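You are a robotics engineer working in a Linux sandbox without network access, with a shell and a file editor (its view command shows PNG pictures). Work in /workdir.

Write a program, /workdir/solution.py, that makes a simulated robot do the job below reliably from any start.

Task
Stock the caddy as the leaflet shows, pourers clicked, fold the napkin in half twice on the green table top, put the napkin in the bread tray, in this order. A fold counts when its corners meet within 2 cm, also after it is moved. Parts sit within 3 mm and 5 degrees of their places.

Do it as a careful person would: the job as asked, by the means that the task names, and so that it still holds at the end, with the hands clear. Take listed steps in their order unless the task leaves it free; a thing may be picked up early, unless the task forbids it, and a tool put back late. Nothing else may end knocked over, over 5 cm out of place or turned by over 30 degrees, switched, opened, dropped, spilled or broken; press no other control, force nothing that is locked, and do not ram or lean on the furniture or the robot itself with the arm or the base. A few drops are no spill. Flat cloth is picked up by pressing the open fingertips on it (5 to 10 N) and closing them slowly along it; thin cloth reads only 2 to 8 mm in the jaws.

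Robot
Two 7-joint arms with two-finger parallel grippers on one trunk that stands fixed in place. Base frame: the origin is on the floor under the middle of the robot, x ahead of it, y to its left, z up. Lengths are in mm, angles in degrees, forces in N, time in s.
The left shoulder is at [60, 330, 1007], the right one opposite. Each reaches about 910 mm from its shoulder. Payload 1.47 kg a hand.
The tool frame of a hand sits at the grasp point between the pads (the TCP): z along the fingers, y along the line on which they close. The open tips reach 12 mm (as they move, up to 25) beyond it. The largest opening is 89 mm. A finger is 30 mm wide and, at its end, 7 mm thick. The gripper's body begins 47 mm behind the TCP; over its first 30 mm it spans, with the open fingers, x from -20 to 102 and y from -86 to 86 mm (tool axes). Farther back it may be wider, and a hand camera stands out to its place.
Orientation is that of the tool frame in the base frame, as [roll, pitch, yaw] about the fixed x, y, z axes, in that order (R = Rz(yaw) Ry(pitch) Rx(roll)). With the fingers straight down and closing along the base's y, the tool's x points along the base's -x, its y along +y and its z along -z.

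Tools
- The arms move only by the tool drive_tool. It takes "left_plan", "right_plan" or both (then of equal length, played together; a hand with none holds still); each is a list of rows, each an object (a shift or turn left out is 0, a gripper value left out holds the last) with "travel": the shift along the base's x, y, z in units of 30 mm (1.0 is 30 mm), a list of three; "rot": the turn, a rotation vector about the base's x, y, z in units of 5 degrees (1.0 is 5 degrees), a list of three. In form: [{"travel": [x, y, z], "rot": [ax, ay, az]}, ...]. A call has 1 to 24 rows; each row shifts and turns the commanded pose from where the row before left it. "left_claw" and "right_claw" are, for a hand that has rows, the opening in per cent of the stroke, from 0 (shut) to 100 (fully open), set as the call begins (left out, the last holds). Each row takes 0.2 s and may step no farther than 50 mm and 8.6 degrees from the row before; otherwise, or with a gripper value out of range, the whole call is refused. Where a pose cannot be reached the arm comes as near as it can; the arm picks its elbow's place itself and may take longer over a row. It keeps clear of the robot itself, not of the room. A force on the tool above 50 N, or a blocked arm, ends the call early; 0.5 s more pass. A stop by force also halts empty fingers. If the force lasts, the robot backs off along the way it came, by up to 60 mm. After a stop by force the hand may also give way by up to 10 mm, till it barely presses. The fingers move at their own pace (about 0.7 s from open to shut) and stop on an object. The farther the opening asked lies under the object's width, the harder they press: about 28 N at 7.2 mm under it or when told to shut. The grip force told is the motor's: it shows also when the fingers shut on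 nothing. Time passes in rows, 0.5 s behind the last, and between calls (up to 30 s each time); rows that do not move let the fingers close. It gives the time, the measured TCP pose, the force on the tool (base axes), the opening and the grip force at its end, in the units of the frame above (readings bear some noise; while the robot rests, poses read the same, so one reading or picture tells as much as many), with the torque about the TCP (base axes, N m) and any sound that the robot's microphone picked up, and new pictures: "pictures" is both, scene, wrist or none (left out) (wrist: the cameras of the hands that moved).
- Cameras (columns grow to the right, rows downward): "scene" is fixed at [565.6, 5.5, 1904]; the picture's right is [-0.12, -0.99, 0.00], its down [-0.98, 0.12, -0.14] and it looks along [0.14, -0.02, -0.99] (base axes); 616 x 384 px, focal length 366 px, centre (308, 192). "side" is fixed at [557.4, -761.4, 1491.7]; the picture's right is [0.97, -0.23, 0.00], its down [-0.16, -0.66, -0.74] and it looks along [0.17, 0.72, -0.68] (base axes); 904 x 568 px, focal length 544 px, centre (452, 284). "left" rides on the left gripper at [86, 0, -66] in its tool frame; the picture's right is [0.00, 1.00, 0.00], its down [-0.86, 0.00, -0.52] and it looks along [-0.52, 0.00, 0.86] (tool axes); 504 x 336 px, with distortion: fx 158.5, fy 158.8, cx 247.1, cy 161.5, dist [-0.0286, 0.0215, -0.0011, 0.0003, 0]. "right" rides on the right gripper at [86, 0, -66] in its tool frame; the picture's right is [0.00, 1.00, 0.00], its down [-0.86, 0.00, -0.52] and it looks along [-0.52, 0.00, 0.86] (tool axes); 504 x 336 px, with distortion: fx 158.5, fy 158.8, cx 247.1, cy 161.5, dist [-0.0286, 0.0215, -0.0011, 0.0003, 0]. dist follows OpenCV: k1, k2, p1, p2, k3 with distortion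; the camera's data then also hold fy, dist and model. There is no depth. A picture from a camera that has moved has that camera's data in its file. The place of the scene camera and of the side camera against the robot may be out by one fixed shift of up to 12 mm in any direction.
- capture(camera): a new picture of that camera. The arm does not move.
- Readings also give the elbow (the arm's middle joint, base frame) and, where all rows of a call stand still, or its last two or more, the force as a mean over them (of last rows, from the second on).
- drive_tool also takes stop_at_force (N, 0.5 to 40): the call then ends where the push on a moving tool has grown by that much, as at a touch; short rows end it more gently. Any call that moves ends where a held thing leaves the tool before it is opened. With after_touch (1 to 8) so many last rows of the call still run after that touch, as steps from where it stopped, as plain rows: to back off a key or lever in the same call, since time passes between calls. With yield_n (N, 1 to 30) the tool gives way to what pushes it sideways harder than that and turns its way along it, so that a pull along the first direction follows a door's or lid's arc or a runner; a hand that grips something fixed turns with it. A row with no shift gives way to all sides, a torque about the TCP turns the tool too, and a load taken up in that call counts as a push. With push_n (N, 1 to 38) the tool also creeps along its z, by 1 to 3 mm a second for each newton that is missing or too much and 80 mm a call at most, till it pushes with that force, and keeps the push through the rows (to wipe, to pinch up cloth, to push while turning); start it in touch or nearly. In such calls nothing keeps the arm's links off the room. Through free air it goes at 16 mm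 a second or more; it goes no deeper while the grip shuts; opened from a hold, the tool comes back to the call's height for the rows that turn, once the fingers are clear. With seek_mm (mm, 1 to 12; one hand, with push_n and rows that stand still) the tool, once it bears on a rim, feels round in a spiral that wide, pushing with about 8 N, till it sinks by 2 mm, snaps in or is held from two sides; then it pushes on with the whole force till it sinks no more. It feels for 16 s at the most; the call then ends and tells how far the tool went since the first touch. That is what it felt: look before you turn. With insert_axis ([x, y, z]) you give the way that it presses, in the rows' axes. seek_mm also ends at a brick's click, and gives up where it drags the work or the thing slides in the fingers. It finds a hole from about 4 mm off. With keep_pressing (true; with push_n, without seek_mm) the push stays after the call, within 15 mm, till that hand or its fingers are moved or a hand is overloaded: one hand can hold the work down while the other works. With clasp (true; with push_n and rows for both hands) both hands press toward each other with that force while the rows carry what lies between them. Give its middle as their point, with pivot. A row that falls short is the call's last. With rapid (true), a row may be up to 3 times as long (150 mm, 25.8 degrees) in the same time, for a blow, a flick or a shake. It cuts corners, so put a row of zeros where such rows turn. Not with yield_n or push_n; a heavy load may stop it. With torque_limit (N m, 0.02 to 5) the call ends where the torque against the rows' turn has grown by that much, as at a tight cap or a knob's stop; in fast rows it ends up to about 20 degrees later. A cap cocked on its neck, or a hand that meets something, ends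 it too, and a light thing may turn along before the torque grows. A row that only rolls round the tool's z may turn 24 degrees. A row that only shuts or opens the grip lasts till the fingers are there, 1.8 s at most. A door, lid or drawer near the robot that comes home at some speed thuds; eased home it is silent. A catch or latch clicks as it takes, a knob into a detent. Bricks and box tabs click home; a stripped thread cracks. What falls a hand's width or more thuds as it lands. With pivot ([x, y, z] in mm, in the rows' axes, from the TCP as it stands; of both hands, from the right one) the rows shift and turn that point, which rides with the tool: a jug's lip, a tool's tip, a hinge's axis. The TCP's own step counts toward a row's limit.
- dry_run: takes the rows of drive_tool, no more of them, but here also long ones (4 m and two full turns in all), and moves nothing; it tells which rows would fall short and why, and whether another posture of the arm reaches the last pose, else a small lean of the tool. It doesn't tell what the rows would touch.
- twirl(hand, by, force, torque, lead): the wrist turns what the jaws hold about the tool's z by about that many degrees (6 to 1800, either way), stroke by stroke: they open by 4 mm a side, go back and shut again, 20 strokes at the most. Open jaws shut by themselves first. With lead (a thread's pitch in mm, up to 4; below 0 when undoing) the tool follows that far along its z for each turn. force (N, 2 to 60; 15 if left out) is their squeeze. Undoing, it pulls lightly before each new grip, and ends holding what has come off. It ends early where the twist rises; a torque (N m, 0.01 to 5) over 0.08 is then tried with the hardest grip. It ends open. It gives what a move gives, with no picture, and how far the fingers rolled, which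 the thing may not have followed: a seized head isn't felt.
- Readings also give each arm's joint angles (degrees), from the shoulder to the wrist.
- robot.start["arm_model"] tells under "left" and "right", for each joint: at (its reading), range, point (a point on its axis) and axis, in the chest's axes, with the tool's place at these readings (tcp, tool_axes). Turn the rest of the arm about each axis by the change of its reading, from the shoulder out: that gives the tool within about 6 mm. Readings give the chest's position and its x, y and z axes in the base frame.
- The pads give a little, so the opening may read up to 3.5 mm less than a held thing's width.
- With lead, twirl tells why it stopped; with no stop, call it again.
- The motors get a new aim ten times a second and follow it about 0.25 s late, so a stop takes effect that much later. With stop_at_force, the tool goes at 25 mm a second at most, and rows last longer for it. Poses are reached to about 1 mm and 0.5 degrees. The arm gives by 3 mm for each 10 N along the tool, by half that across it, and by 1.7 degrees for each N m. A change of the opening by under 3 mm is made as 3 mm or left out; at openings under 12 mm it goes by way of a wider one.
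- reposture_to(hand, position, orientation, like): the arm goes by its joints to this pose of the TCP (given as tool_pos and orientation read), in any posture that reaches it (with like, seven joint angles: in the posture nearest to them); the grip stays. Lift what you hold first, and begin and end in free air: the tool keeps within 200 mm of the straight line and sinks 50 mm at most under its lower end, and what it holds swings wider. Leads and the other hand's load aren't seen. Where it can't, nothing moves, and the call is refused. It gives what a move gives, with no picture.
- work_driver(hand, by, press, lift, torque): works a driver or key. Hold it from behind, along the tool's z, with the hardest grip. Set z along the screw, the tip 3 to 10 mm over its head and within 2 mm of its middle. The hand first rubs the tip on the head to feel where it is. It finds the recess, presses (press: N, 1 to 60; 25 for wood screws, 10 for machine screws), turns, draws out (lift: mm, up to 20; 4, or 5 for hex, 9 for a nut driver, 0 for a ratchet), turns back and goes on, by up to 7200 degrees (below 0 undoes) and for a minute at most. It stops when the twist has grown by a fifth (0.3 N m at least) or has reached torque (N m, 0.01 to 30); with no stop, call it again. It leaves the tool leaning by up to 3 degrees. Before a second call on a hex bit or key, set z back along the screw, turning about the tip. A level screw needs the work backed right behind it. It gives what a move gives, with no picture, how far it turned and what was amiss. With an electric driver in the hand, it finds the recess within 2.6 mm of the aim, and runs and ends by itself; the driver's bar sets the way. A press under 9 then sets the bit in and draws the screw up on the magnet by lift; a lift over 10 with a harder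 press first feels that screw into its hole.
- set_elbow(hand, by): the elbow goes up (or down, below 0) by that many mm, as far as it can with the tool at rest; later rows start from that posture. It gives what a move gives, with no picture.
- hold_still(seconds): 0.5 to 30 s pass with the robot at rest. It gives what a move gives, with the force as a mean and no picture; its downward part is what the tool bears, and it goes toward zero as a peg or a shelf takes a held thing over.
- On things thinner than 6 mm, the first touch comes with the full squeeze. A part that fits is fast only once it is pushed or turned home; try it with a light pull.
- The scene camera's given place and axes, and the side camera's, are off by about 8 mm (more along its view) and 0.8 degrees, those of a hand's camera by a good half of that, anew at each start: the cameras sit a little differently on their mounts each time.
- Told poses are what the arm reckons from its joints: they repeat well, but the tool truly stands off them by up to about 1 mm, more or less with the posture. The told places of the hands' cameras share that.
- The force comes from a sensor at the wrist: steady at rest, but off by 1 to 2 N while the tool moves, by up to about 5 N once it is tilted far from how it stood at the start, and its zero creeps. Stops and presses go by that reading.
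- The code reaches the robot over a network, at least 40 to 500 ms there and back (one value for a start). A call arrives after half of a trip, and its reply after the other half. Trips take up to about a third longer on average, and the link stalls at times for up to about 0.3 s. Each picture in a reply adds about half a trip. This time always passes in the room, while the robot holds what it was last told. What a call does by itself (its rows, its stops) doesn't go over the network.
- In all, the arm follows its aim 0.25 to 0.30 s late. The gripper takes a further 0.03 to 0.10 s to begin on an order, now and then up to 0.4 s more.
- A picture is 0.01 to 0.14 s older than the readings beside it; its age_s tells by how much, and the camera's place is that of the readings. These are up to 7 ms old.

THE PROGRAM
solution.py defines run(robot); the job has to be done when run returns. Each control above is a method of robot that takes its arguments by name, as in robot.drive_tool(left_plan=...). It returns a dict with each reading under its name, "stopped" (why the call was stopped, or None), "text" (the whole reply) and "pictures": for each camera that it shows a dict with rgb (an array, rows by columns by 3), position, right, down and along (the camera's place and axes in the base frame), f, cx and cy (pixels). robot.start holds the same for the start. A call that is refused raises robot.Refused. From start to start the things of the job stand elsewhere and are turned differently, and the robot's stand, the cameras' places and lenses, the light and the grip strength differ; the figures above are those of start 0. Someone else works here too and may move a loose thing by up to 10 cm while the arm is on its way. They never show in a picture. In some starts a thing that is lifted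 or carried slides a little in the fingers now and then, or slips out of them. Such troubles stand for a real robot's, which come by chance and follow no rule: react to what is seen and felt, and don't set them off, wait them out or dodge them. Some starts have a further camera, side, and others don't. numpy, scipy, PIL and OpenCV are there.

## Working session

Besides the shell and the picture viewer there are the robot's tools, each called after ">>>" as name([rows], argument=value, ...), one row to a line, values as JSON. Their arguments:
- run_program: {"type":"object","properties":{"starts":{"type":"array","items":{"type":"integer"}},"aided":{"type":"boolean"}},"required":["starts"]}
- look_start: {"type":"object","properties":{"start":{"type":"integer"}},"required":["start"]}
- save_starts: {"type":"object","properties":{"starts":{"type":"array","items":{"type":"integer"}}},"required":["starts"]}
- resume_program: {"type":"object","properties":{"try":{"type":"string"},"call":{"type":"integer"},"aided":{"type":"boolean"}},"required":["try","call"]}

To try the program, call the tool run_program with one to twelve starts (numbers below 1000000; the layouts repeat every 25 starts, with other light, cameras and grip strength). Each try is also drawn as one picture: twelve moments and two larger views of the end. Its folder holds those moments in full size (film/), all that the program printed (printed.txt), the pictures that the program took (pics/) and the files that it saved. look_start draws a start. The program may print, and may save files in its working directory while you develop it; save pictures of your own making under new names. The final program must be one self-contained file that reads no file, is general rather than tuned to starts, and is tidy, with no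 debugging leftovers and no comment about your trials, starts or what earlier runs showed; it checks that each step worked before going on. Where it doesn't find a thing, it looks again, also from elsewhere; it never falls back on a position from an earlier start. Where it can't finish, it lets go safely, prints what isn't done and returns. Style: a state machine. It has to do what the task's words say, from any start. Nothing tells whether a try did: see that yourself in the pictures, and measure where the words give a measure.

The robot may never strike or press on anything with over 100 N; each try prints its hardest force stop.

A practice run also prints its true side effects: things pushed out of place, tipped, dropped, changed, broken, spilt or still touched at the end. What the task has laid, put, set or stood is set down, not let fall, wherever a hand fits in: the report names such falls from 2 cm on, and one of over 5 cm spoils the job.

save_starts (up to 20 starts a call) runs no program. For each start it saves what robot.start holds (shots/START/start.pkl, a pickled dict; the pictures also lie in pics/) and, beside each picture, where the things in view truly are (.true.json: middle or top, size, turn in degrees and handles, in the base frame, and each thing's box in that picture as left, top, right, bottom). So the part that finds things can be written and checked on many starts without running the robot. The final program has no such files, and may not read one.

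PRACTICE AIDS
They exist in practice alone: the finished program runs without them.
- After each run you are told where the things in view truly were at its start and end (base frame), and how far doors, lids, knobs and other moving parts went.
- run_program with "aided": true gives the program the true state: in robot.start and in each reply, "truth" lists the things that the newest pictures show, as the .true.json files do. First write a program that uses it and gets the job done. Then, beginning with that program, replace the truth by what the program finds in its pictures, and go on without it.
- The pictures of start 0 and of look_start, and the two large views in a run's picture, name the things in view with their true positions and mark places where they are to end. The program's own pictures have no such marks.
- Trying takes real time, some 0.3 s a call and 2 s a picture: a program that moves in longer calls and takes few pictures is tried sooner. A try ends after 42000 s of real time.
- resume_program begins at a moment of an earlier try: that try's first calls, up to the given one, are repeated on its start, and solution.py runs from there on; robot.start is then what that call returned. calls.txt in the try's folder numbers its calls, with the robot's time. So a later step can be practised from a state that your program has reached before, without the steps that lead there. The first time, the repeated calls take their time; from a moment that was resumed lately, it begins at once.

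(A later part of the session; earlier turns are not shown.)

```bash
cd /workdir; cat src/g_cloth.py src/h_napkin.py
```

```text
# ---------------------------------------------------------------- finding the table's edge, the napkin and the tray

TRAY_SIZE, TRAY_FLOOR, TRAY_RIM = 235.0, 6.0, 35.0
CORNERS = ((-1, 1), (-1, -1), (1, 1), (1, -1))         # near left, near right, far left, far right


def find_table_edge(view, z):
    """A pose on the table's near edge with its x axis into the table, or None."""
    chart = Chart((300, -250), (700, 450), 1.5)
    green, seen = chart.lay(view, view.colour("green"), z), chart.lay(view, ~view.hand(), z) > 0.99
    step = cv2.filter2D(green, -1, np.float32([[-1] * 12 + [0] + [1] * 12]) / 12)
    step[cv2.erode(np.uint8(seen), np.ones((1, 25), np.uint8)) == 0] = 0
    rows = np.flatnonzero(step.max(1) > 0.7)
    if len(rows) < 100:
        return None
    x, y = chart.place(np.column_stack([np.argmax(step[rows] > 0.7, axis=1), rows])).T
    x = x + chart.cell * np.array([np.argmax(step[row, column:column + 12])
                                   for row, column in zip(rows, np.argmax(step[rows] > 0.7, axis=1))])
    line = least_squares(lambda k: k[0] + k[1] * y - x, (np.percentile(x, 25), 0), loss="cauchy", f_scale=1.5)
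    if np.sum(np.abs(line.fun) < 3) < 100:
        return None
    return standing(vec(line.x[0] - 1, 0, z), -math.degrees(math.atan(line.x[1])))


def find_tray(view, table):
    """The pose of the tray's floor, or None."""
    for middle, short, long, heading in wooden_blocks(view, table + TRAY_RIM, Chart((400, 50), (1100, 800), 2.0)):
        if abs(short - TRAY_SIZE) < 25 and abs(long - TRAY_SIZE) < 25:
            return standing(vec(middle, table + TRAY_FLOOR), wrap(heading, 90))
    return None


@dataclass
class Cloth:
    """The napkin as it lies: its outline and its corners, in its own axes."""
    pose: Pose
    outline: np.ndarray
    corners: np.ndarray

    @property
    def size(self):
        return (self.corners * np.column_stack([CORNERS, np.zeros(4)])).sum(0)[:2] / 2


def find_corner(view, guess, corner, reach):
    """The place of that corner of the cloth near the guessed pose, or None."""
    inner, outer = 22, 8
    steps = np.arange(-reach - inner, reach + outer) + 0.5
    grid = np.stack(np.meshgrid(steps * corner[0], steps * corner[1], [0]), -1)[:, :, 0]
    pixels = view.project(guess.apply(grid))
    signs = np.float32((view.colour("white black") - view.colour("green")) * ~view.hand())
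    pattern = np.pad(np.ones((inner, inner), np.float32), (0, outer), constant_values=-1)
    match = cv2.matchTemplate(sample(signs, pixels) * view.inside(pixels), pattern / pattern.size, cv2.TM_CCORR)
    _, best, _, cell = cv2.minMaxLoc(match)
    return guess.apply(vec((vec(cell) - reach) * corner, 0)) if best > 0.6 else None


def cloth_patch(view, edge, z):
    """A chart, and on it the largest patch of cloth within the table's top; None for that if there is none."""
    chart = Chart(edge.p[:2] + (-60, -300), edge.p[:2] + (500, 700), 1.5)
    on_table = (chart.grid - edge.p[:2]) @ edge.R[:2, 0] > 4
    cloth = np.uint8((chart.lay(view, view.colour("white black") * ~view.hand(), z) > 0.5) & on_table)
    cloth = cv2.morphologyEx(cv2.morphologyEx(cloth, cv2.MORPH_OPEN, disc(2)), cv2.MORPH_CLOSE, disc(2))
    contours = cv2.findContours(cloth, cv2.RETR_EXTERNAL, cv2.CHAIN_APPROX_NONE)[0]
    patch = max(contours, key=cv2.contourArea, default=None)
    return chart, patch if patch is not None and cv2.contourArea(patch) * chart.cell ** 2 > 100 ** 2 else None


def find_cloth(view, edge, z, yaw):
    """The cloth, with that of its axes as x which lies nearest to the yaw; None if there is none."""
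    chart, patch = cloth_patch(view, edge, z)
    if patch is None:
        return None
    middle, _, angle = cv2.minAreaRect(patch)
    pose = standing(vec(chart.place(middle), z), yaw + wrap(angle - yaw, 90))
    outline = pose.local(np.column_stack([chart.place(patch[:, 0]), np.full(len(patch), z)]))
    corners = []
    for corner in CORNERS:
        rough = pose.apply(outline[np.argmax(outline[:, :2] @ corner)])
        fine = find_corner(view, Pose(rough, pose.R), corner, 12)
        corners.append(rough if fine is None else fine)
    return Cloth(pose, outline, pose.local(corners))


def follow_cloth(view, edge, cloth):
    """The pose at which the cloth's known outline fits what lies on the table, or None."""
    chart, patch = cloth_patch(view, edge, cloth.pose.p[2])
    if patch is None:
        return None
    border = cv2.drawContours(np.ones(chart.grid.shape[:2], np.uint8), [patch], 0, 0)
    inside = cv2.drawContours(np.zeros_like(border), [patch], 0, 1, cv2.FILLED)
    distance = cv2.distanceTransform(border, cv2.DIST_L2, cv2.DIST_MASK_PRECISE) * (1 - 2.0 * inside) * chart.cell
    points = cloth.outline[edge.local(cloth.pose.apply(cloth.outline))[:, 0] > 15]

    def place(x):
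        return standing(cloth.pose.p + vec(x[:2], 0), cloth.pose.yaw + x[2])

    def misfit(x):
        return map_coordinates(distance, chart.cells(place(x).apply(points)).T[::-1], order=1, mode="nearest")

    result = least_squares(lambda x: misfit(x - 10), np.full(3, 10.0), loss="soft_l1", f_scale=2, diff_step=0.02)
    return place(result.x - 10) if np.mean(np.abs(result.fun) < 6) > 0.85 else None


# ---------------------------------------------------------------- the napkin's states

SIDES = {"left": 1, "right": -1}
INSET = 17.0               # of the fingers' middle from the cloth's side
SCOOP_TILT = 42.0
FOUR_LAYERS = 2.85         # the least that they read in the jaws
BUNCHED = 7.5              # a greater reading tells of a crumple between the pads
# For no, one and two folds: how far the cloth is to hang over the table's edge, and for each hand
# how far it leans outwards and the posture from which it takes the cloth.
OVERHANGS = (18.0, 22.0, 23.0)
OUTWARDS, INWARDS = [5, 5, 8, 152, 150, 25, -52], [107, 38, -57, 151, 20, -17, 133]
HOLDS = ({"left": (18, OUTWARDS), "right": (0, INWARDS)},
         {"left": (27, OUTWARDS), "right": (18, [62, 30, -12, 145, 24, -37, 113])},
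         {"left": (0, INWARDS)})
# For each fold, the fingertips' way to the far edge as x, z and tilt, in three stretches.
ARCS = ((((-155, 140, 5), (-95, 102, 0), (-61, 68, 0)), ((-40, 42, 0),), ((-20, 18, 0),)),
        (((-150, 145, 5), (-100, 125, 0), (-65, 83, 0)), ((-45, 47, 0),), ((-22, 28, 0),)))
LAGS = ((5, 3, 0), (0, 0, 0))      # of the left hand, in each of those stretches
CARRY_INSET = 42.0         # of the hand that carries the folded napkin, from its own corners
ROLL_OUT = vec(21, 11)     # the hand's last move on the tray's floor, which rolls out a drooping corner


class Folding:
    """The states that fold the napkin and lay it in the tray. Each returns the next one.

    The cloth is slid a little over the table's near edge and taken there by its faces.
    """

    def __init__(self, arms, stocking):
        self.arms, self.stocking = arms, stocking
        self.folds = 0
        self.tries = Counter()
        self.edge = self.tray = self.cloth = self.side = self.lane = self.holds = self.far = self.stroke = None

    @property
    def table(self):
        return self.edge.p[2]

    @property
    def hands(self):
        return list(HOLDS[self.folds])

    @property
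    def overhang(self):
        """After two failed grips the cloth is put out less far, where it droops less, and then farther."""
        return OVERHANGS[self.folds] + (0, 0, -4, 3, 0)[self.tries["take the napkin", self.folds]]

    @property
    def span(self):
        return np.linalg.norm(self.holds["left"] - self.holds["right"])

    def attempt(self, what, most):
        self.tries[what, self.folds] += 1
        if self.tries[what, self.folds] > most:
            raise Trouble(f"could not {what}")

    def tips_at(self, hand, place, tilt=0.0, lean=None, frame=None):
        """The tool's pose with its shut tips at that place, from the table's edge, and its camera outwards."""
        lean = HOLDS[self.folds][hand][0] if lean is None else lean
        R = spin("y", -tilt) @ spin("x", -SIDES[hand] * lean) @ facing(90 * SIDES[hand], 0)
        return (frame or self.edge) @ Pose(place - R[:, 2] * tip_reach(0), R)

    def look_down(self, place, height):
        """The left camera's view from over the place, with the right hand out of the way."""
        arms, there = self.arms, camera_at(vec(place[:2], self.stocking.table + height))
        for hand in SIDES:
            if arms.pose(hand).p[2] < self.stocking.table + 200:
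                arms.move(hand, arms.pose(hand).at_height(self.stocking.table + 220))
        if np.linalg.norm(arms.pose("right").p - rest_pose("right").p) > 20:
            arms.move("right", arms.pose("right").at_height(1020), rest_pose("right"))
        if arms.wound_up("left") or np.linalg.norm(turn_between(arms.pose("left").R, there.R)) > 45:
            arms.reposture("left", Pose(vec(520, 220, 1020), there.R))
        return arms.look("left", there, gap=STROKE)

    def look_at_tray(self):
        spots = [self.tray.p[:2] - (100, 0)] if self.tray else []
        for spot in spots + [(600, 450), (650, 300), (650, 600)]:
            self.tray = find_tray(self.look_down(spot, 340), self.table)
            if self.tray:
                return
        raise Trouble("could not find the bread tray")

    def undone(self):
        return ["the first fold", "the second fold", "laying the napkin in the tray"][self.folds:]

    def begin(self):
        self.attempt("find the table's edge", 3)
        aside = (self.tries.total() - 1) * vec(15, -60)
        self.edge = find_table_edge(self.look_down((550, 100) + aside, 380), self.stocking.table)
        if self.edge is None:
            return self.begin
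        self.look_at_tray()
        tray = self.tray.apply(np.column_stack([CORNERS, np.zeros(4)]) * TRAY_SIZE / 2)
        caddy = self.edge.local(caddy_skin(self.stocking.caddy))[:, 1].max()
        self.lane = min(caddy + 222, (caddy + self.edge.local(tray)[:, 1].min()) / 2)
        return self.measure

    def measure(self):
        """Takes the napkin's outline anew, and checks that it is folded as it should be by now."""
        self.attempt("find the napkin as it should lie", 3)
        aside = (self.tries["find the napkin as it should lie", self.folds] - 1) * vec(40, -50, 0)
        view = self.look_down(self.edge.apply(vec(60, self.lane, 0) + aside), (380, 330, 280)[self.folds])
        cloth = find_cloth(view, self.edge, self.table + 1 + 2 * self.folds, self.edge.yaw + (0, 90, 0)[self.folds])
        if cloth is None:
            return self.measure
        self.side = self.side or cloth.size.mean()
        if np.abs(cloth.size - self.side * vec(((1, 1), (1, 0.48), (0.48, 0.48))[self.folds])).max() > 25:
            return self.measure
        self.cloth = cloth
        return self.slide if self.folds == 0 else self.turn

    def ends(self):
        """The left and the right corner of the side that is to be taken, in the cloth's axes."""
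        return self.cloth.corners[[1, 3] if self.folds == 2 else [0, 1]]

    def grips(self):
        """Where each hand is to take the cloth, in the cloth's axes."""
        left, right = self.ends()
        if self.folds == 2:
            return {"left": right + CARRY_INSET * unit(left - right)}
        inset = INSET * unit(right - left)
        return {"left": left + inset, "right": right - inset}

    def goal(self):
        """The cloth's pose at which it hangs evenly over the table's edge."""
        left, right = self.ends()
        pose = standing(np.zeros(3), 90 - bearing(left - right))
        height = self.cloth.pose.p[2] - self.table
        return self.edge @ pose.shifted(vec(-self.overhang - pose.apply(left)[0], self.lane, height))

    def shove(self, starts, force):
        """Presses the fingertips on the cloth, and moves it to its goal."""
        arms, cloth, goal = self.arms, self.cloth, self.goal()
        press = {"push_n": force, "insert_axis": [0, 0, -1]}
        arms.move_both({hand: [pose.shifted(30 * UP), pose.shifted(3 * UP)] for hand, pose in starts.items()}, step=25)
        for _ in range(4):
            if min(arms.force(hand)[2] for hand in starts) < force / 2:
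                arms.stay(*starts, rows=2, **press)
        turn = wrap(goal.yaw - cloth.pose.yaw)
        stages = [standing(cloth.pose.p + share * (goal.p - cloth.pose.p), cloth.pose.yaw + share * turn)
                  for share in np.linspace(0, 1, 2 + int(abs(turn) / 7.5))[1:]]
        arms.move_both({hand: [stage @ cloth.pose.inverse() @ arms.pose(hand) for stage in stages] for hand in starts},
                       step=15, **press)
        arms.move_both({hand: [arms.pose(hand).shifted(40 * UP)] for hand in starts}, step=20)
        cloth.pose = goal
        return self.follow

    def slide(self):
        """Draws the open napkin to the table's edge by its near corners."""
        self.attempt("slide the napkin to the table's edge", 8)
        starts = {}
        for hand, grip in self.grips().items():
            place = self.edge.local(self.cloth.pose.apply(grip + (32, -SIDES[hand] * 12, 0)))
            starts[hand] = self.tips_at(hand, np.maximum(place, (12, -np.inf, 0)), lean=0)
        self.arms.move_both({hand: [pose.shifted(200 * UP)] for hand, pose in starts.items()}, gap=0)
        return self.shove(starts, 5)

    def turn(self):
        """Turns the folded napkin and brings it to the table's edge, with the open left hand on its middle."""
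        self.attempt("turn the napkin", 8)
        turn = wrap(self.goal().yaw - self.cloth.pose.yaw)
        heading = self.cloth.pose.yaw + wrap(-turn / 2 - self.cloth.pose.yaw, 45 if self.folds == 2 else 90)
        if self.folds == 1 and abs(turn) > 45:
            heading = self.cloth.pose.yaw - 90
        start = Pose(self.cloth.pose.p + tip_reach(STROKE) * UP, facing(heading, 0))
        self.arms.move("left", start.shifted(120 * UP), gap=STROKE)
        return self.shove({"left": start}, 7)

    def follow(self):
        """Looks where the napkin has come to lie."""
        view = self.look_down(self.edge.apply(vec(40, self.lane, 0)), (350, 330, 250)[self.folds])
        pose = follow_cloth(view, self.edge, self.cloth)
        if pose is None:
            return self.measure
        self.cloth.pose, goal = pose, self.goal()
        grips = list(self.grips().values())
        misses = np.abs(self.edge.local(pose.apply(grips)) - self.edge.local(goal.apply(grips)))
        if misses[:, 0].max() > 3.5 or misses[:, 1].max() > 15 or abs(wrap(pose.yaw - goal.yaw)) > 8:
            return self.slide if self.folds == 0 else self.turn
        if self.folds == 2:
            self.look_at_tray()
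        return self.take

    def reach_each(self, *legs, **options):
        """Moves the holding hands; a leg is a function of the hand that gives the place of its tips and its tilt."""
        return self.arms.move_both({hand: [self.tips_at(hand, *leg(hand)) for leg in legs] for hand in self.hands},
                                   **options)

    def over_edge(self, x, z, tilt=SCOOP_TILT):
        return lambda hand: (vec(x, self.holds[hand][1], z), tilt)

    def bite(self, gap=0.0, x=0.0, z=0.0):
        """The leg that brings the lower finger to the table's edge when the jaws stand at that gap, or that far off."""
        def leg(hand):
            back = 2.5 + PAD_WIDTH / 2 * math.sin(math.radians(HOLDS[self.folds][hand][0]))
            across = gap / 2 * spin("y", -SCOOP_TILT)[:, 0]
            return vec(x - 0.7 * back - 1, self.holds[hand][1], z + 0.7 * back) + across, SCOOP_TILT
        return leg

    def take(self):
        """Shuts the jaws on the overhanging cloth, the lower finger passing close by the table's edge.

        The lowest of four layers may droop, so there that finger comes up from below, and the jaws shut in steps.
        """
        arms, opening = self.arms, (45, 50, 60)[self.folds]
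        self.attempt("take the napkin", 4)
        self.holds = {hand: self.edge.local(self.cloth.pose.apply(grip)) for hand, grip in self.grips().items()}
        for hand in self.hands:
            arms.reposture(hand, self.tips_at(hand, *self.over_edge(-30, 130)(hand)), HOLDS[self.folds][hand][1])
        legs = [self.over_edge(-32, 40), self.over_edge(-32, -3), self.bite()]
        if self.folds == 2:
            self.reach_each(*legs[:2], self.bite(opening, -5, -28), step=25, gap=opening)
            self.reach_each(self.bite(opening, -2, -2), step=8)
            for gap in (40, 20):
                self.reach_each(self.bite(gap), step=8)
                arms.stay("left", gap=gap)
            self.reach_each(self.bite(), step=8)
        else:
            self.reach_each(*legs, step=25, gap=opening)
        arms.stay(*self.hands, gap=0)
        for hand in self.bunched() * 2:
            if hand in self.bunched():
                arms.stay(hand, gap=32)
                arms.stay(hand, gap=0)
        tries = self.tries["take the napkin", self.folds]
        taken = self.holding() and (not self.bunched() or tries > 3)
        if taken and self.folds == 2:
            self.reach_each(self.over_edge(-6, 25), step=12)
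            taken = arms.gap("left") > FOUR_LAYERS or tries > 2
            if not taken:
                self.reach_each(self.over_edge(-6, 8), step=12)
        if not taken:
            arms.stay(*self.hands, gap=45)
            self.reach_each(self.over_edge(-35, 0), self.over_edge(-35, 100), step=25)
            return self.follow
        return self.raise_flap if self.folds < 2 else self.carry

    def holding(self):
        return min(self.arms.gap(hand) for hand in self.hands) > 0.15

    def bunched(self):
        return [hand for hand in self.hands if self.arms.gap(hand) > BUNCHED]

    def sight_corners(self, reach):
        """Each hand's camera looks where the far corner on its side lies."""
        for hand in self.hands:
            view = self.arms.look(hand)
            found = find_corner(view, self.edge @ Pose(self.far[hand]), (1, SIDES[hand]), reach)
            if found is not None:
                self.far[hand] = self.edge.local(found)

    def raise_flap(self):
        """Lifts the near edge, and draws the napkin nearer, so that both hands can reach its far edge."""
        self.reach_each(self.over_edge(-5, 30), self.over_edge(-52, 92, 28), self.over_edge(25, 140, 12), step=22)
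        self.far = {hand: vec(self.side - 109, self.edge.local(self.cloth.pose.apply(corner))[1], 1 + self.folds)
                    for hand, corner in zip(SIDES, self.cloth.corners[2:])}
        return self.lay_flap if self.holding() else self.lost

    def flap_frame(self):
        """On the far edge, midway between where the two hands are to lay it.

        The wide first flap goes only half way aside to meet a skew edge, lest it buckle.
        At the second fold the napkin's own corners come first.
        """
        left, right = self.far["left"], self.far["right"]
        across = unit(left - right)
        if self.folds:
            middle = right + across * (INSET + self.span / 2)
        else:
            middle = (left + right) / 2 + across * (sum(self.holds.values()) - left - right)[1] / 4
        return self.edge @ standing(vec(middle[:2], 0), bearing(across) - 90)

    def swing(self, legs, step, lag=0):
        """Moves both hands, with the cloth slack between them; a leg gives x and z at the far edge, and the tilt."""
        frame, lean = self.flap_frame(), None if self.folds else 0
        offsets = {"left": vec(-lag, self.span / 2 - 1, 0), "right": vec(0, 1 - self.span / 2, 0)}
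        self.arms.move_both({hand: [self.tips_at(hand, vec(x, 0, z) + offset, tilt, lean, frame) for x, z, tilt in legs]
                             for hand, offset in offsets.items()}, step=step)

    def lay_flap(self):
        """Lays the flap over; the lower layer may creep meanwhile, so it is sighted again before each stretch."""
        for legs, lag, reach in zip(ARCS[self.folds], LAGS[self.folds], (35, 20, 14)):
            self.sight_corners(reach)
            self.swing(legs, 18, lag)
            if not self.holding():
                return self.lost
        self.arms.stay(*self.hands, gap=16)
        x, z, _ = legs[-1]
        self.swing([(x + 40, z, 9), (x + 40, 60, 9), (x - 120, 220, 0)], 25)
        self.folds += 1
        return self.measure

    def lost(self):
        print("The napkin has left the jaws.")
        self.let_go()
        return self.measure

    def let_go(self):
        self.arms.stay(*SIDES, gap=30)

    def carry(self):
        """Lifts the folded napkin by one side, and lays it into the tray, its free side first."""
        arms, grip = self.arms, self.edge.R.T @ self.goal().R @ self.grips()["left"]
        half, aside = -grip[0], grip[1]
        depth = -self.holds["left"][0] - 3
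        length = 2 * half - depth + max(abs(aside) - 20, 0) / 2
        frame = standing(self.tray.p, wrap(self.tray.yaw + 15, 90) - 15)
        self.reach_each(self.over_edge(-3, 45), self.over_edge(45, 140, 35), self.over_edge(100, length + 60, 28),
                        step=22)

        def at(x, y, z):
            return self.tips_at("left", vec(x, y, z), 28, frame=frame)

        first, last = vec(half + 16, -20), vec(depth - half + 13, aside + 5)
        arms.move("left", at(*first, length + 55), step=25)
        arms.stay("left", rows=2)
        if not self.holding():
            return self.lost
        way = [at(*(first + share * (last - ROLL_OUT - first)), height * length)
               for share, height in ((0, 1.04), (0.34, 0.9), (0.66, 0.66), (0.87, 0.34))]
        arms.move("left", *way, at(*(last - ROLL_OUT), 12), step=15)
        arms.move("left", at(*last, 12), step=8)
        arms.stay("left", gap=20)
        arms.shift("left", -45 * arms.pose("left").R[:, 2], step=15)
        self.stroke = [at(*(last + (x, 16 - CARRY_INSET)), z) for x, z in ((30, 60), (30, 12), (-22, 12), (-22, 150))]
        return self.smooth

    def smooth(self):
        """Strokes over the corners with the shut fingertips, as they may have stayed standing up."""
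        self.arms.move("left", *self.stroke, step=15, gap=0)
        return self.check

    def check(self):
        view = self.look_down(self.tray.p - vec(90, 0, 0), 300)
        cloth = find_cloth(view, self.edge, self.tray.p[2] + 4, self.tray.yaw)
        if cloth is None or np.abs(self.tray.local(cloth.pose.apply(cloth.outline))[:, :2]).max() > TRAY_SIZE / 2:
            raise Trouble("the napkin does not lie in the tray")
        return None
```

>>> run_program(starts=[186,187,188,189,190,191,192,193,194,195,196,197])

```text
start 186: the program ran to its end; ended at 903 s after 551 calls; force stops 0; side effects: none; picture: runs/036_start186/film.png
truly, at the start (base frame, mm): oil bottle middle [690.0, -159.0, 790.0], turned -90.0 degrees; number stand middle [699.0, -227.0, 800.0], turned -63.0 degrees; vinegar bottle middle [693.0, -313.0, 790.0], turned -90.0 degrees; salt shaker middle [631.0, -151.0, 772.0], turned -102.0 degrees; toothpick pot middle [631.0, -311.0, 767.0], turned -120.0 degrees; pepper shaker middle [626.0, -239.0, 772.0], turned -87.0 degrees; toothpick cover middle [552.0, -262.0, 756.0], turned -89.0 degrees; table number middle [550.0, -330.0, 769.0], turned -80.0 degrees; pourer middle [620.0, -89.0, 760.0], turned -96.0 degrees; pourer middle [562.0, -108.0, 760.0], turned -123.0 degrees; napkin middle [735.0, 99.0, 740.0], its own corners [[561.0, 279.0, 741.0], [559.0, -65.0, 741.0], [900.0, -73.0, 741.0], [903.0, 270.0, 741.0]], 100% lying open; green table top top [925.0, 100.0, 740.0], turned -90.0 degrees; bread tray top [729.0, 456.0, 746.0], turned -66.0 degrees
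truly, at the end (base frame, mm): oil bottle middle [837.0, -164.0, 798.0], turned -124.0 degrees; number stand middle [838.0, -225.0, 808.0], turned -73.0 degrees; vinegar bottle middle [839.0, -284.0, 798.0], turned -74.0 degrees; salt shaker middle [778.0, -164.0, 780.0], turned -118.0 degrees; toothpick pot middle [778.0, -225.0, 775.0], turned -131.0 degrees; pepper shaker middle [777.0, -285.0, 780.0], turned -88.0 degrees; toothpick cover middle [778.0, -225.0, 792.0], turned -97.0 degrees; table number middle [838.0, -225.0, 879.0], turned -90.0 degrees; pourer middle [839.0, -284.0, 858.0], turned -64.0 degrees; pourer middle [837.0, -164.0, 858.0], turned -173.0 degrees; napkin middle [725.0, 446.0, 750.0], its own corners [[679.0, 344.0, 747.0], [683.0, 348.0, 749.0], [683.0, 349.0, 750.0], [677.0, 348.0, 747.0]], 27% lying open; green table top top [925.0, 100.0, 740.0], turned -90.0 degrees; bread tray top [729.0, 456.0, 746.0], turned -66.0 degrees; bread tray middle [729.0, 456.0, 757.0], turned -66.0 degrees
The caddy is stocked, and the napkin lies folded in the bread tray.

start 187: the program ran to its end; ended at 655 s after 453 calls; force stops 0; side effects: none; picture: runs/036_start187/film.png
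truly, at the start (base frame, mm): oil bottle middle [707.0, -158.0, 790.0], turned -91.0 degrees; number stand middle [674.0, -245.0, 800.0], turned -104.0 degrees; vinegar bottle middle [703.0, -340.0, 790.0], turned -73.0 degrees; salt shaker middle [627.0, -130.0, 772.0], turned -107.0 degrees; toothpick pot middle [634.0, -321.0, 767.0], turned -64.0 degrees; pepper shaker middle [619.0, -231.0, 772.0], turned -94.0 degrees; toothpick cover middle [537.0, -251.0, 756.0], turned -77.0 degrees; table number middle [661.0, -436.0, 769.0], turned -93.0 degrees; pourer middle [529.0, -85.0, 760.0], turned -96.0 degrees; pourer middle [543.0, -166.0, 760.0], turned -108.0 degrees; napkin middle [735.0, 99.0, 740.0], its own corners [[561.0, 279.0, 741.0], [559.0, -65.0, 741.0], [900.0, -73.0, 741.0], [903.0, 270.0, 741.0]], 100% lying open; green table top top [925.0, 100.0, 740.0], turned -90.0 degrees; bread tray top [734.0, 454.0, 746.0], turned -95.0 degrees
truly, at the end (base frame, mm): oil bottle middle [837.0, -164.0, 798.0], turned -123.0 degrees; number stand middle [837.0, -224.0, 808.0], turned -112.0 degrees; vinegar bottle middle [838.0, -284.0, 798.0], turned -54.0 degrees; salt shaker middle [776.0, -164.0, 780.0], turned -135.0 degrees; toothpick pot middle [777.0, -224.0, 775.0], turned -74.0 degrees; pepper shaker middle [776.0, -284.0, 780.0], turned -95.0 degrees; toothpick cover middle [777.0, -224.0, 792.0], turned -87.0 degrees; table number middle [838.0, -224.0, 879.0], turned -89.0 degrees; pourer middle [838.0, -284.0, 858.0], turned -93.0 degrees; pourer middle [837.0, -164.0, 858.0], turned -154.0 degrees; napkin middle [727.0, 455.0, 750.0], its own corners [[646.0, 377.0, 747.0], [651.0, 380.0, 748.0], [648.0, 383.0, 751.0], [646.0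, 381.0, 747.0]], 26% lying open; green table top top [925.0, 100.0, 740.0], turned -90.0 degrees; bread tray top [734.0, 454.0, 746.0], turned -95.0 degrees; bread tray middle [734.0, 454.0, 757.0], turned -95.0 degrees
The caddy is stocked, and the napkin lies folded in the bread tray.

start 188: the program ran to its end; ended at 651 s after 478 calls; force stops 0; side effects: none; picture: runs/036_start188/film.png
truly, at the start (base frame, mm): oil bottle middle [700.0, -143.0, 790.0], turned -111.0 degrees; number stand middle [684.0, -271.0, 800.0], turned -73.0 degrees; vinegar bottle middle [765.0, -389.0, 790.0], turned -76.0 degrees; salt shaker middle [609.0, -176.0, 772.0], turned -76.0 degrees; toothpick pot middle [671.0, -409.0, 767.0], turned -113.0 degrees; pepper shaker middle [695.0, -334.0, 772.0], turned -78.0 degrees; toothpick cover middle [621.0, -336.0, 756.0], turned -88.0 degrees; table number middle [597.0, -433.0, 769.0], turned -75.0 degrees; pourer middle [605.0, -88.0, 760.0], turned -118.0 degrees; pourer middle [550.0, -86.0, 760.0], turned -119.0 degrees; napkin middle [735.0, 99.0, 740.0], its own corners [[561.0, 279.0, 741.0], [559.0, -65.0, 741.0], [900.0, -73.0, 741.0], [903.0, 270.0, 741.0]], 100% lying open; green table top top [925.0, 100.0, 740.0], turned -90.0 degrees; bread tray top [677.0, 437.0, 746.0], turned -84.0 degrees; cruet caddy middle [810.0, -225.0, 751.0], turned -90.0 degrees
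truly, at the end (base frame, mm): oil bottle middle [838.0, -165.0, 798.0], turned -145.0 degrees; number stand middle [837.0, -225.0, 808.0], turned -79.0 degrees; vinegar bottle middle [838.0, -284.0, 798.0], turned -50.0 degrees; salt shaker middle [777.0, -164.0, 780.0], turned -101.0 degrees; toothpick pot middle [777.0, -225.0, 775.0], turned -115.0 degrees; pepper shaker middle [776.0, -284.0, 780.0], turned -68.0 degrees; toothpick cover middle [778.0, -225.0, 792.0], turned -87.0 degrees; table number middle [838.0, -225.0, 879.0], turned -90.0 degrees; pourer middle [838.0, -284.0, 858.0], turned -119.0 degrees; pourer middle [838.0, -165.0, 858.0], turned -172.0 degrees; napkin middle [677.0, 441.0, 750.0], its own corners [[606.0, 354.0, 748.0], [613.0, 353.0, 749.0], [612.0, 354.0, 750.0], [610.0, 354.0, 747.0]], 26% lying open; green table top top [925.0, 100.0, 740.0], turned -90.0 degrees; bread tray top [677.0, 437.0, 746.0], turned -84.0 degrees; bread tray middle [677.0, 437.0, 757.0], turned -84.0 degrees
The vinegar bottle has slid in the jaws.
The caddy is stocked, and the napkin lies folded in the bread tray.

start 189: the program ran to its end; ended at 685 s after 466 calls; force stops 0; side effects: none; picture: runs/036_start189/film.png
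truly, at the start (base frame, mm): oil bottle middle [693.0, -115.0, 790.0], turned -101.0 degrees; number stand middle [692.0, -208.0, 800.0], turned -109.0 degrees; vinegar bottle middle [682.0, -349.0, 790.0], turned -114.0 degrees; salt shaker middle [607.0, -142.0, 772.0], turned -66.0 degrees; toothpick pot middle [621.0, -372.0, 767.0], turned -94.0 degrees; pepper shaker middle [612.0, -232.0, 772.0], turned -103.0 degrees; toothpick cover middle [601.0, -301.0, 756.0], turned -84.0 degrees; table number middle [541.0, -374.0, 769.0], turned -95.0 degrees; pourer middle [593.0, -88.0, 760.0], turned -78.0 degrees; pourer middle [538.0, -229.0, 760.0], turned -81.0 degrees; napkin middle [735.0, 99.0, 740.0], its own corners [[561.0, 279.0, 741.0], [559.0, -65.0, 741.0], [900.0, -73.0, 741.0], [903.0, 270.0, 741.0]], 100% lying open; green table top top [925.0, 100.0, 740.0], turned -90.0 degrees; bread tray top [754.0, 460.0, 746.0], turned -67.0 degrees
truly, at the end (base frame, mm): oil bottle middle [838.0, -164.0, 798.0], turned -137.0 degrees; number stand middle [837.0, -224.0, 808.0], turned -120.0 degrees; vinegar bottle middle [839.0, -284.0, 798.0], turned -94.0 degrees; salt shaker middle [778.0, -164.0, 780.0], turned -94.0 degrees; toothpick pot middle [777.0, -224.0, 775.0], turned -100.0 degrees; pepper shaker middle [777.0, -284.0, 780.0], turned -104.0 degrees; toothpick cover middle [778.0, -224.0, 792.0], turned -87.0 degrees; table number middle [837.0, -224.0, 879.0], turned -89.0 degrees; pourer middle [839.0, -284.0, 858.0], turned 2.0 degrees; pourer middle [838.0, -164.0, 858.0], turned -119.0 degrees; napkin middle [746.0, 456.0, 750.0], its own corners [[708.0, 349.0, 747.0], [710.0, 355.0, 748.0], [706.0, 356.0, 749.0], [705.0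, 355.0, 747.0]], 27% lying open; green table top top [925.0, 100.0, 740.0], turned -90.0 degrees; bread tray top [754.0, 460.0, 746.0], turned -67.0 degrees; bread tray middle [754.0, 460.0, 757.0], turned -67.0 degrees
The caddy is stocked, and the napkin lies folded in the bread tray.

start 190: the program ran to its end; ended at 676 s after 524 calls; force stops 0; side effects: none; picture: runs/036_start190/film.png
truly, at the start (base frame, mm): oil bottle middle [703.0, -136.0, 790.0], turned -79.0 degrees; number stand middle [675.0, -276.0, 800.0], turned -81.0 degrees; vinegar bottle middle [748.0, -394.0, 790.0], turned -117.0 degrees; salt shaker middle [676.0, -212.0, 772.0], turned -83.0 degrees; toothpick pot middle [631.0, -344.0, 767.0], turned -103.0 degrees; pepper shaker middle [604.0, -222.0, 772.0], turned -90.0 degrees; toothpick cover middle [543.0, -237.0, 756.0], turned -89.0 degrees; table number middle [630.0, -424.0, 769.0], turned -102.0 degrees; pourer middle [568.0, -134.0, 760.0], turned -60.0 degrees; pourer middle [613.0, -154.0, 760.0], turned -94.0 degrees; napkin middle [735.0, 99.0, 740.0], its own corners [[561.0, 279.0, 741.0], [559.0, -65.0, 741.0], [900.0, -73.0, 741.0], [903.0, 270.0, 741.0]], 100% lying open; green table top top [925.0, 100.0, 740.0], turned -90.0 degrees; bread tray top [686.0, 413.0, 746.0], turned -93.0 degrees
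truly, at the end (base frame, mm): oil bottle middle [839.0, -166.0, 798.0], turned -123.0 degrees; number stand middle [838.0, -226.0, 808.0], turned -81.0 degrees; vinegar bottle middle [839.0, -286.0, 798.0], turned -93.0 degrees; salt shaker middle [778.0, -166.0, 780.0], turned -74.0 degrees; toothpick pot middle [778.0, -226.0, 775.0], turned -110.0 degrees; pepper shaker middle [777.0, -285.0, 780.0], turned -92.0 degrees; toothpick cover middle [779.0, -226.0, 792.0], turned -102.0 degrees; table number middle [838.0, -226.0, 879.0], turned -89.0 degrees; pourer middle [839.0, -166.0, 858.0], turned -97.0 degrees; pourer middle [839.0, -286.0, 858.0], turned -44.0 degrees; napkin middle [687.0, 409.0, 751.0], its own corners [[602.0, 334.0, 748.0], [605.0, 333.0, 748.0], [607.0, 342.0, 750.0], [607.0, 340.0, 747.0]], 25% lying open; green table top top [925.0, 100.0, 740.0], turned -90.0 degrees; bread tray top [686.0, 413.0, 746.0], turned -93.0 degrees; bread tray middle [686.0, 413.0, 757.0], turned -93.0 degrees
The number stand has slid in the jaws.
The salt shaker has slid in the jaws.
The caddy is stocked, and the napkin lies folded in the bread tray.

start 191: the program ran to its end; ended at 735 s after 480 calls; force stops 0; side effects: none; picture: runs/036_start191/film.png
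truly, at the start (base frame, mm): oil bottle middle [696.0, -167.0, 790.0], turned -82.0 degrees; number stand middle [701.0, -303.0, 800.0], turned -102.0 degrees; vinegar bottle middle [702.0, -368.0, 790.0], turned -98.0 degrees; salt shaker middle [700.0, -103.0, 772.0], turned -82.0 degrees; toothpick pot middle [625.0, -230.0, 767.0], turned -74.0 degrees; pepper shaker middle [608.0, -146.0, 772.0], turned -53.0 degrees; toothpick cover middle [637.0, -313.0, 756.0], turned -106.0 degrees; table number middle [573.0, -319.0, 769.0], turned -71.0 degrees; pourer middle [526.0, -80.0, 760.0], turned -85.0 degrees; pourer middle [548.0, -260.0, 760.0], turned -58.0 degrees; napkin middle [735.0, 99.0, 740.0], its own corners [[561.0, 279.0, 741.0], [559.0, -65.0, 741.0], [900.0, -73.0, 741.0], [903.0, 270.0, 741.0]], 100% lying open; green table top top [925.0, 100.0, 740.0], turned -90.0 degrees; bread tray top [754.0, 486.0, 746.0], turned -60.0 degrees
truly, at the end (base frame, mm): oil bottle middle [837.0, -164.0, 798.0], turned -144.0 degrees; number stand middle [837.0, -225.0, 808.0], turned -104.0 degrees; vinegar bottle middle [839.0, -284.0, 798.0], turned -76.0 degrees; salt shaker middle [777.0, -165.0, 780.0], turned -111.0 degrees; toothpick pot middle [777.0, -224.0, 775.0], turned -93.0 degrees; pepper shaker middle [777.0, -285.0, 780.0], turned -63.0 degrees; toothpick cover middle [777.0, -224.0, 792.0], turned -107.0 degrees; table number middle [837.0, -224.0, 879.0], turned -90.0 degrees; pourer middle [839.0, -284.0, 858.0], turned -93.0 degrees; pourer middle [837.0, -164.0, 858.0], turned -93.0 degrees; napkin middle [752.0, 484.0, 750.0], its own corners [[725.0, 376.0, 747.0], [724.0, 382.0, 749.0], [722.0, 384.0, 749.0], [719.0,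 379.0, 747.0]], 27% lying open; green table top top [925.0, 100.0, 740.0], turned -90.0 degrees; bread tray top [754.0, 486.0, 746.0], turned -60.0 degrees; bread tray middle [754.0, 486.0, 757.0], turned -60.0 degrees
The caddy is stocked, and the napkin lies folded in the bread tray.

start 192: the program ran to its end; ended at 846 s after 590 calls; force stops 0; side effects: none; picture: runs/036_start192/film.png
truly, at the start (base frame, mm): oil bottle middle [695.0, -109.0, 790.0], turned -76.0 degrees; number stand middle [706.0, -224.0, 800.0], turned -67.0 degrees; vinegar bottle middle [687.0, -322.0, 790.0], turned -97.0 degrees; salt shaker middle [632.0, -168.0, 772.0], turned -88.0 degrees; toothpick pot middle [614.0, -329.0, 767.0], turned -100.0 degrees; pepper shaker middle [619.0, -238.0, 772.0], turned -94.0 degrees; toothpick cover middle [550.0, -249.0, 756.0], turned -86.0 degrees; table number middle [551.0, -360.0, 769.0], turned -76.0 degrees; pourer middle [625.0, -117.0, 760.0], turned -71.0 degrees; pourer middle [543.0, -99.0, 760.0], turned -125.0 degrees; napkin middle [735.0, 99.0, 740.0], its own corners [[561.0, 279.0, 741.0], [559.0, -65.0, 741.0], [900.0, -73.0, 741.0], [903.0, 270.0, 741.0]], 100% lying open; green table top top [925.0, 100.0, 740.0], turned -90.0 degrees; bread tray top [691.0, 455.0, 746.0], turned -103.0 degrees
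truly, at the end (base frame, mm): oil bottle middle [839.0, -166.0, 798.0], turned -113.0 degrees; number stand middle [838.0, -226.0, 808.0], turned -77.0 degrees; vinegar bottle middle [838.0, -286.0, 798.0], turned -79.0 degrees; salt shaker middle [776.0, -166.0, 780.0], turned -83.0 degrees; toothpick pot middle [778.0, -226.0, 775.0], turned -107.0 degrees; pepper shaker middle [778.0, -286.0, 780.0], turned -94.0 degrees; toothpick cover middle [777.0, -227.0, 792.0], turned -95.0 degrees; table number middle [838.0, -227.0, 879.0], turned -90.0 degrees; pourer middle [838.0, -286.0, 858.0], turned 24.0 degrees; pourer middle [839.0, -166.0, 858.0], turned -168.0 degrees; napkin middle [690.0, 443.0, 751.0], its own corners [[589.0, 400.0, 747.0], [589.0, 399.0, 748.0], [591.0, 411.0, 751.0], [596.0, 396.0, 747.0]], 26% lying open; green table top top [925.0, 100.0, 740.0], turned -90.0 degrees; bread tray top [691.0, 455.0, 746.0], turned -103.0 degrees; bread tray middle [691.0, 455.0, 757.0], turned -103.0 degrees
The caddy is stocked, and the napkin lies folded in the bread tray.

start 193: the program ran to its end; ended at 640 s after 463 calls; force stops 0; side effects: none; picture: runs/036_start193/film.png
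truly, at the start (base frame, mm): oil bottle middle [679.0, -146.0, 790.0], turned -103.0 degrees; number stand middle [694.0, -293.0, 800.0], turned -74.0 degrees; vinegar bottle middle [738.0, -375.0, 790.0], turned -56.0 degrees; salt shaker middle [608.0, -149.0, 772.0], turned -88.0 degrees; toothpick pot middle [602.0, -289.0, 767.0], turned -90.0 degrees; pepper shaker middle [691.0, -212.0, 772.0], turned -112.0 degrees; toothpick cover middle [669.0, -375.0, 756.0], turned -104.0 degrees; table number middle [675.0, -444.0, 769.0], turned -87.0 degrees; pourer middle [533.0, -68.0, 760.0], turned -66.0 degrees; pourer middle [539.0, -129.0, 760.0], turned -91.0 degrees; napkin middle [735.0, 99.0, 740.0], its own corners [[561.0, 279.0, 741.0], [559.0, -65.0, 741.0], [900.0, -73.0, 741.0], [903.0, 270.0, 741.0]], 100% lying open; green table top top [925.0, 100.0, 740.0], turned -90.0 degrees; bread tray top [742.0, 435.0, 746.0], turned -90.0 degrees
truly, at the end (base frame, mm): oil bottle middle [839.0, -165.0, 798.0], turned -127.0 degrees; number stand middle [837.0, -226.0, 808.0], turned -77.0 degrees; vinegar bottle middle [838.0, -284.0, 798.0], turned -34.0 degrees; salt shaker middle [776.0, -165.0, 780.0], turned -114.0 degrees; toothpick pot middle [776.0, -225.0, 775.0], turned -103.0 degrees; pepper shaker middle [777.0, -286.0, 780.0], turned -113.0 degrees; toothpick cover middle [776.0, -225.0, 792.0], turned -100.0 degrees; table number middle [837.0, -226.0, 879.0], turned -89.0 degrees; pourer middle [838.0, -284.0, 858.0], turned -69.0 degrees; pourer middle [839.0, -165.0, 858.0], turned -142.0 degrees; napkin middle [737.0, 433.0, 750.0], its own corners [[663.0, 353.0, 747.0], [665.0, 355.0, 748.0], [665.0, 357.0, 756.0], [657.0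, 355.0, 747.0]], 26% lying open; green table top top [925.0, 100.0, 740.0], turned -90.0 degrees; bread tray top [742.0, 435.0, 746.0], turned -90.0 degrees; bread tray middle [742.0, 435.0, 757.0], turned -90.0 degrees
The caddy is stocked, and the napkin lies folded in the bread tray.

start 194: the program ran to its end; ended at 607 s after 452 calls; force stops 0; side effects: none; picture: runs/036_start194/film.png
truly, at the start (base frame, mm): oil bottle middle [707.0, -167.0, 790.0], turned -91.0 degrees; number stand middle [689.0, -260.0, 800.0], turned -76.0 degrees; vinegar bottle middle [716.0, -377.0, 790.0], turned -94.0 degrees; salt shaker middle [645.0, -97.0, 772.0], turned -64.0 degrees; toothpick pot middle [610.0, -215.0, 767.0], turned -88.0 degrees; pepper shaker middle [673.0, -319.0, 772.0], turned -88.0 degrees; toothpick cover middle [537.0, -256.0, 756.0], turned -93.0 degrees; table number middle [607.0, -357.0, 769.0], turned -92.0 degrees; pourer middle [588.0, -133.0, 760.0], turned -125.0 degrees; pourer middle [602.0, -269.0, 760.0], turned -55.0 degrees; napkin middle [735.0, 99.0, 740.0], its own corners [[561.0, 279.0, 741.0], [559.0, -65.0, 741.0], [900.0, -73.0, 741.0], [903.0, 270.0, 741.0]], 100% lying open; green table top top [925.0, 100.0, 740.0], turned -90.0 degrees; bread tray top [734.0, 463.0, 746.0], turned -76.0 degrees
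truly, at the end (base frame, mm): oil bottle middle [838.0, -165.0, 798.0], turned -123.0 degrees; number stand middle [837.0, -224.0, 808.0], turned -79.0 degrees; vinegar bottle middle [838.0, -285.0, 798.0], turned -61.0 degrees; salt shaker middle [776.0, -165.0, 780.0], turned -95.0 degrees; toothpick pot middle [777.0, -225.0, 775.0], turned -108.0 degrees; pepper shaker middle [776.0, -285.0, 780.0], turned -81.0 degrees; toothpick cover middle [776.0, -226.0, 792.0], turned -102.0 degrees; table number middle [837.0, -225.0, 879.0], turned -90.0 degrees; pourer middle [838.0, -165.0, 858.0], turned -160.0 degrees; pourer middle [838.0, -285.0, 858.0], turned -44.0 degrees; napkin middle [735.0, 461.0, 750.0], its own corners [[680.0, 363.0, 748.0], [681.0, 365.0, 749.0], [681.0, 366.0, 750.0], [680.0, 366.0, 747.0]], 26% lying open; green table top top [925.0, 100.0, 740.0], turned -90.0 degrees; bread tray top [734.0, 463.0, 746.0], turned -76.0 degrees; bread tray middle [734.0, 463.0, 757.0], turned -76.0 degrees
The caddy is stocked, and the napkin lies folded in the bread tray.

start 195: the program ran to its end; ended at 641 s after 473 calls; force stops 0; side effects: none; picture: runs/036_start195/film.png
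truly, at the start (base frame, mm): oil bottle middle [681.0, -145.0, 790.0], turned -83.0 degrees; number stand middle [688.0, -244.0, 800.0], turned -123.0 degrees; vinegar bottle middle [771.0, -377.0, 790.0], turned -99.0 degrees; salt shaker middle [600.0, -128.0, 772.0], turned -108.0 degrees; toothpick pot middle [713.0, -396.0, 767.0], turned -90.0 degrees; pepper shaker middle [691.0, -330.0, 772.0], turned -88.0 degrees; toothpick cover middle [620.0, -367.0, 756.0], turned -108.0 degrees; table number middle [571.0, -273.0, 769.0], turned -87.0 degrees; pourer middle [616.0, -204.0, 760.0], turned -97.0 degrees; pourer middle [631.0, -298.0, 760.0], turned -98.0 degrees; napkin middle [735.0, 99.0, 740.0], its own corners [[561.0, 279.0, 741.0], [559.0, -65.0, 741.0], [900.0, -73.0, 741.0], [903.0, 270.0, 741.0]], 100% lying open; green table top top [925.0, 100.0, 740.0], turned -90.0 degrees; bread tray top [656.0, 431.0, 746.0], turned -104.0 degrees; cruet caddy middle [810.0, -225.0, 751.0], turned -90.0 degrees
truly, at the end (base frame, mm): oil bottle middle [839.0, -166.0, 798.0], turned -118.0 degrees; number stand middle [839.0, -226.0, 808.0], turned -131.0 degrees; vinegar bottle middle [839.0, -286.0, 798.0], turned -77.0 degrees; salt shaker middle [776.0, -166.0, 780.0], turned -137.0 degrees; toothpick pot middle [778.0, -226.0, 775.0], turned -93.0 degrees; pepper shaker middle [778.0, -286.0, 780.0], turned -86.0 degrees; toothpick cover middle [777.0, -226.0, 792.0], turned -104.0 degrees; table number middle [839.0, -226.0, 879.0], turned -89.0 degrees; pourer middle [839.0, -166.0, 858.0], turned -126.0 degrees; pourer middle [839.0, -286.0, 858.0], turned -66.0 degrees; napkin middle [659.0, 431.0, 749.0], its own corners [[562.0,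 371.0, 748.0], [564.0, 370.0, 748.0], [566.0, 378.0, 750.0], [565.0, 376.0, 747.0]], 27% lying open; green table top top [925.0, 100.0, 740.0], turned -90.0 degrees; bread tray top [656.0, 431.0, 746.0], turned -104.0 degrees; bread tray middle [656.0, 431.0, 757.0], turned -104.0 degrees
The pepper shaker is not where it was.
The caddy is stocked, and the napkin lies folded in the bread tray.

start 196: the program ran to its end; ended at 609 s after 462 calls; force stops 0; side effects: none; picture: runs/036_start196/film.png
truly, at the start (base frame, mm): oil bottle middle [677.0, -123.0, 790.0], turned -106.0 degrees; number stand middle [688.0, -194.0, 800.0], turned -112.0 degrees; vinegar bottle middle [676.0, -311.0, 790.0], turned -64.0 degrees; salt shaker middle [608.0, -147.0, 772.0], turned -71.0 degrees; toothpick pot middle [651.0, -396.0, 767.0], turned -113.0 degrees; pepper shaker middle [610.0, -234.0, 772.0], turned -72.0 degrees; toothpick cover middle [594.0, -306.0, 756.0], turned -92.0 degrees; table number middle [580.0, -414.0, 769.0], turned -83.0 degrees; pourer middle [557.0, -84.0, 760.0], turned -78.0 degrees; pourer middle [534.0, -239.0, 760.0], turned -86.0 degrees; napkin middle [735.0, 99.0, 740.0], its own corners [[561.0, 279.0, 741.0], [559.0, -65.0, 741.0], [900.0, -73.0, 741.0], [903.0, 270.0, 741.0]], 100% lying open; green table top top [925.0, 100.0, 740.0], turned -90.0 degrees; bread tray top [697.0, 461.0, 746.0], turned -79.0 degrees; cruet caddy middle [810.0, -225.0, 751.0], turned -90.0 degrees
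truly, at the end (base frame, mm): oil bottle middle [838.0, -164.0, 798.0], turned -142.0 degrees; number stand middle [837.0, -224.0, 808.0], turned -124.0 degrees; vinegar bottle middle [837.0, -286.0, 798.0], turned -47.0 degrees; salt shaker middle [778.0, -164.0, 780.0], turned -98.0 degrees; toothpick pot middle [778.0, -225.0, 775.0], turned -111.0 degrees; pepper shaker middle [778.0, -284.0, 780.0], turned -72.0 degrees; toothpick cover middle [778.0, -225.0, 792.0], turned -95.0 degrees; table number middle [837.0, -225.0, 879.0], turned -90.0 degrees; pourer middle [837.0, -286.0, 858.0], turned -69.0 degrees; pourer middle [838.0, -164.0, 858.0], turned -125.0 degrees; napkin middle [690.0, 460.0, 749.0], its own corners [[629.0, 362.0, 747.0], [633.0, 364.0, 749.0], [632.0, 370.0, 750.0], [628.0, 369.0, 747.0]], 27% lying open; green table top top [925.0, 100.0, 740.0], turned -90.0 degrees; bread tray top [697.0, 461.0, 746.0], turned -79.0 degrees; bread tray middle [697.0, 461.0, 757.0], turned -79.0 degrees
The caddy is stocked, and the napkin lies folded in the bread tray.

start 197: the program ran to its end; ended at 670 s after 458 calls; force stops 0; side effects: none; picture: runs/036_start197/film.png
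truly, at the start (base frame, mm): oil bottle middle [679.0, -138.0, 790.0], turned -94.0 degrees; number stand middle [690.0, -244.0, 800.0], turned -118.0 degrees; vinegar bottle middle [701.0, -324.0, 790.0], turned -123.0 degrees; salt shaker middle [602.0, -106.0, 772.0], turned -82.0 degrees; toothpick pot middle [632.0, -295.0, 767.0], turned -98.0 degrees; pepper shaker middle [605.0, -195.0, 772.0], turned -95.0 degrees; toothpick cover middle [580.0, -258.0, 756.0], turned -90.0 degrees; table number middle [596.0, -360.0, 769.0], turned -99.0 degrees; pourer middle [538.0, -15.0, 760.0], turned -65.0 degrees; pourer middle [545.0, -112.0, 760.0], turned -92.0 degrees; napkin middle [735.0, 99.0, 740.0], its own corners [[561.0, 279.0, 741.0], [559.0, -65.0, 741.0], [900.0, -73.0, 741.0], [903.0, 270.0, 741.0]], 100% lying open; green table top top [925.0, 100.0, 740.0], turned -90.0 degrees; bread tray top [686.0, 449.0, 746.0], turned -59.0 degrees
truly, at the end (base frame, mm): oil bottle middle [839.0, -165.0, 798.0], turned -129.0 degrees; number stand middle [837.0, -226.0, 808.0], turned -125.0 degrees; vinegar bottle middle [839.0, -286.0, 798.0], turned -105.0 degrees; salt shaker middle [777.0, -166.0, 780.0], turned -112.0 degrees; toothpick pot middle [778.0, -225.0, 775.0], turned -110.0 degrees; pepper shaker middle [778.0, -286.0, 780.0], turned -99.0 degrees; toothpick cover middle [779.0, -226.0, 792.0], turned -97.0 degrees; table number middle [838.0, -226.0, 879.0], turned -90.0 degrees; pourer middle [839.0, -165.0, 858.0], turned -125.0 degrees; pourer middle [839.0, -286.0, 858.0], turned -82.0 degrees; napkin middle [679.0, 445.0, 750.0], its own corners [[572.0, 473.0, 747.0], [572.0, 473.0, 748.0], [576.0, 476.0, 752.0], [575.0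, 478.0, 747.0]], 27% lying open; green table top top [925.0, 100.0, 740.0], turned -90.0 degrees; bread tray top [686.0, 449.0, 746.0], turned -59.0 degrees; bread tray middle [686.0, 449.0, 757.0], turned -59.0 degrees
The caddy is stocked, and the napkin lies folded in the bread tray.
```

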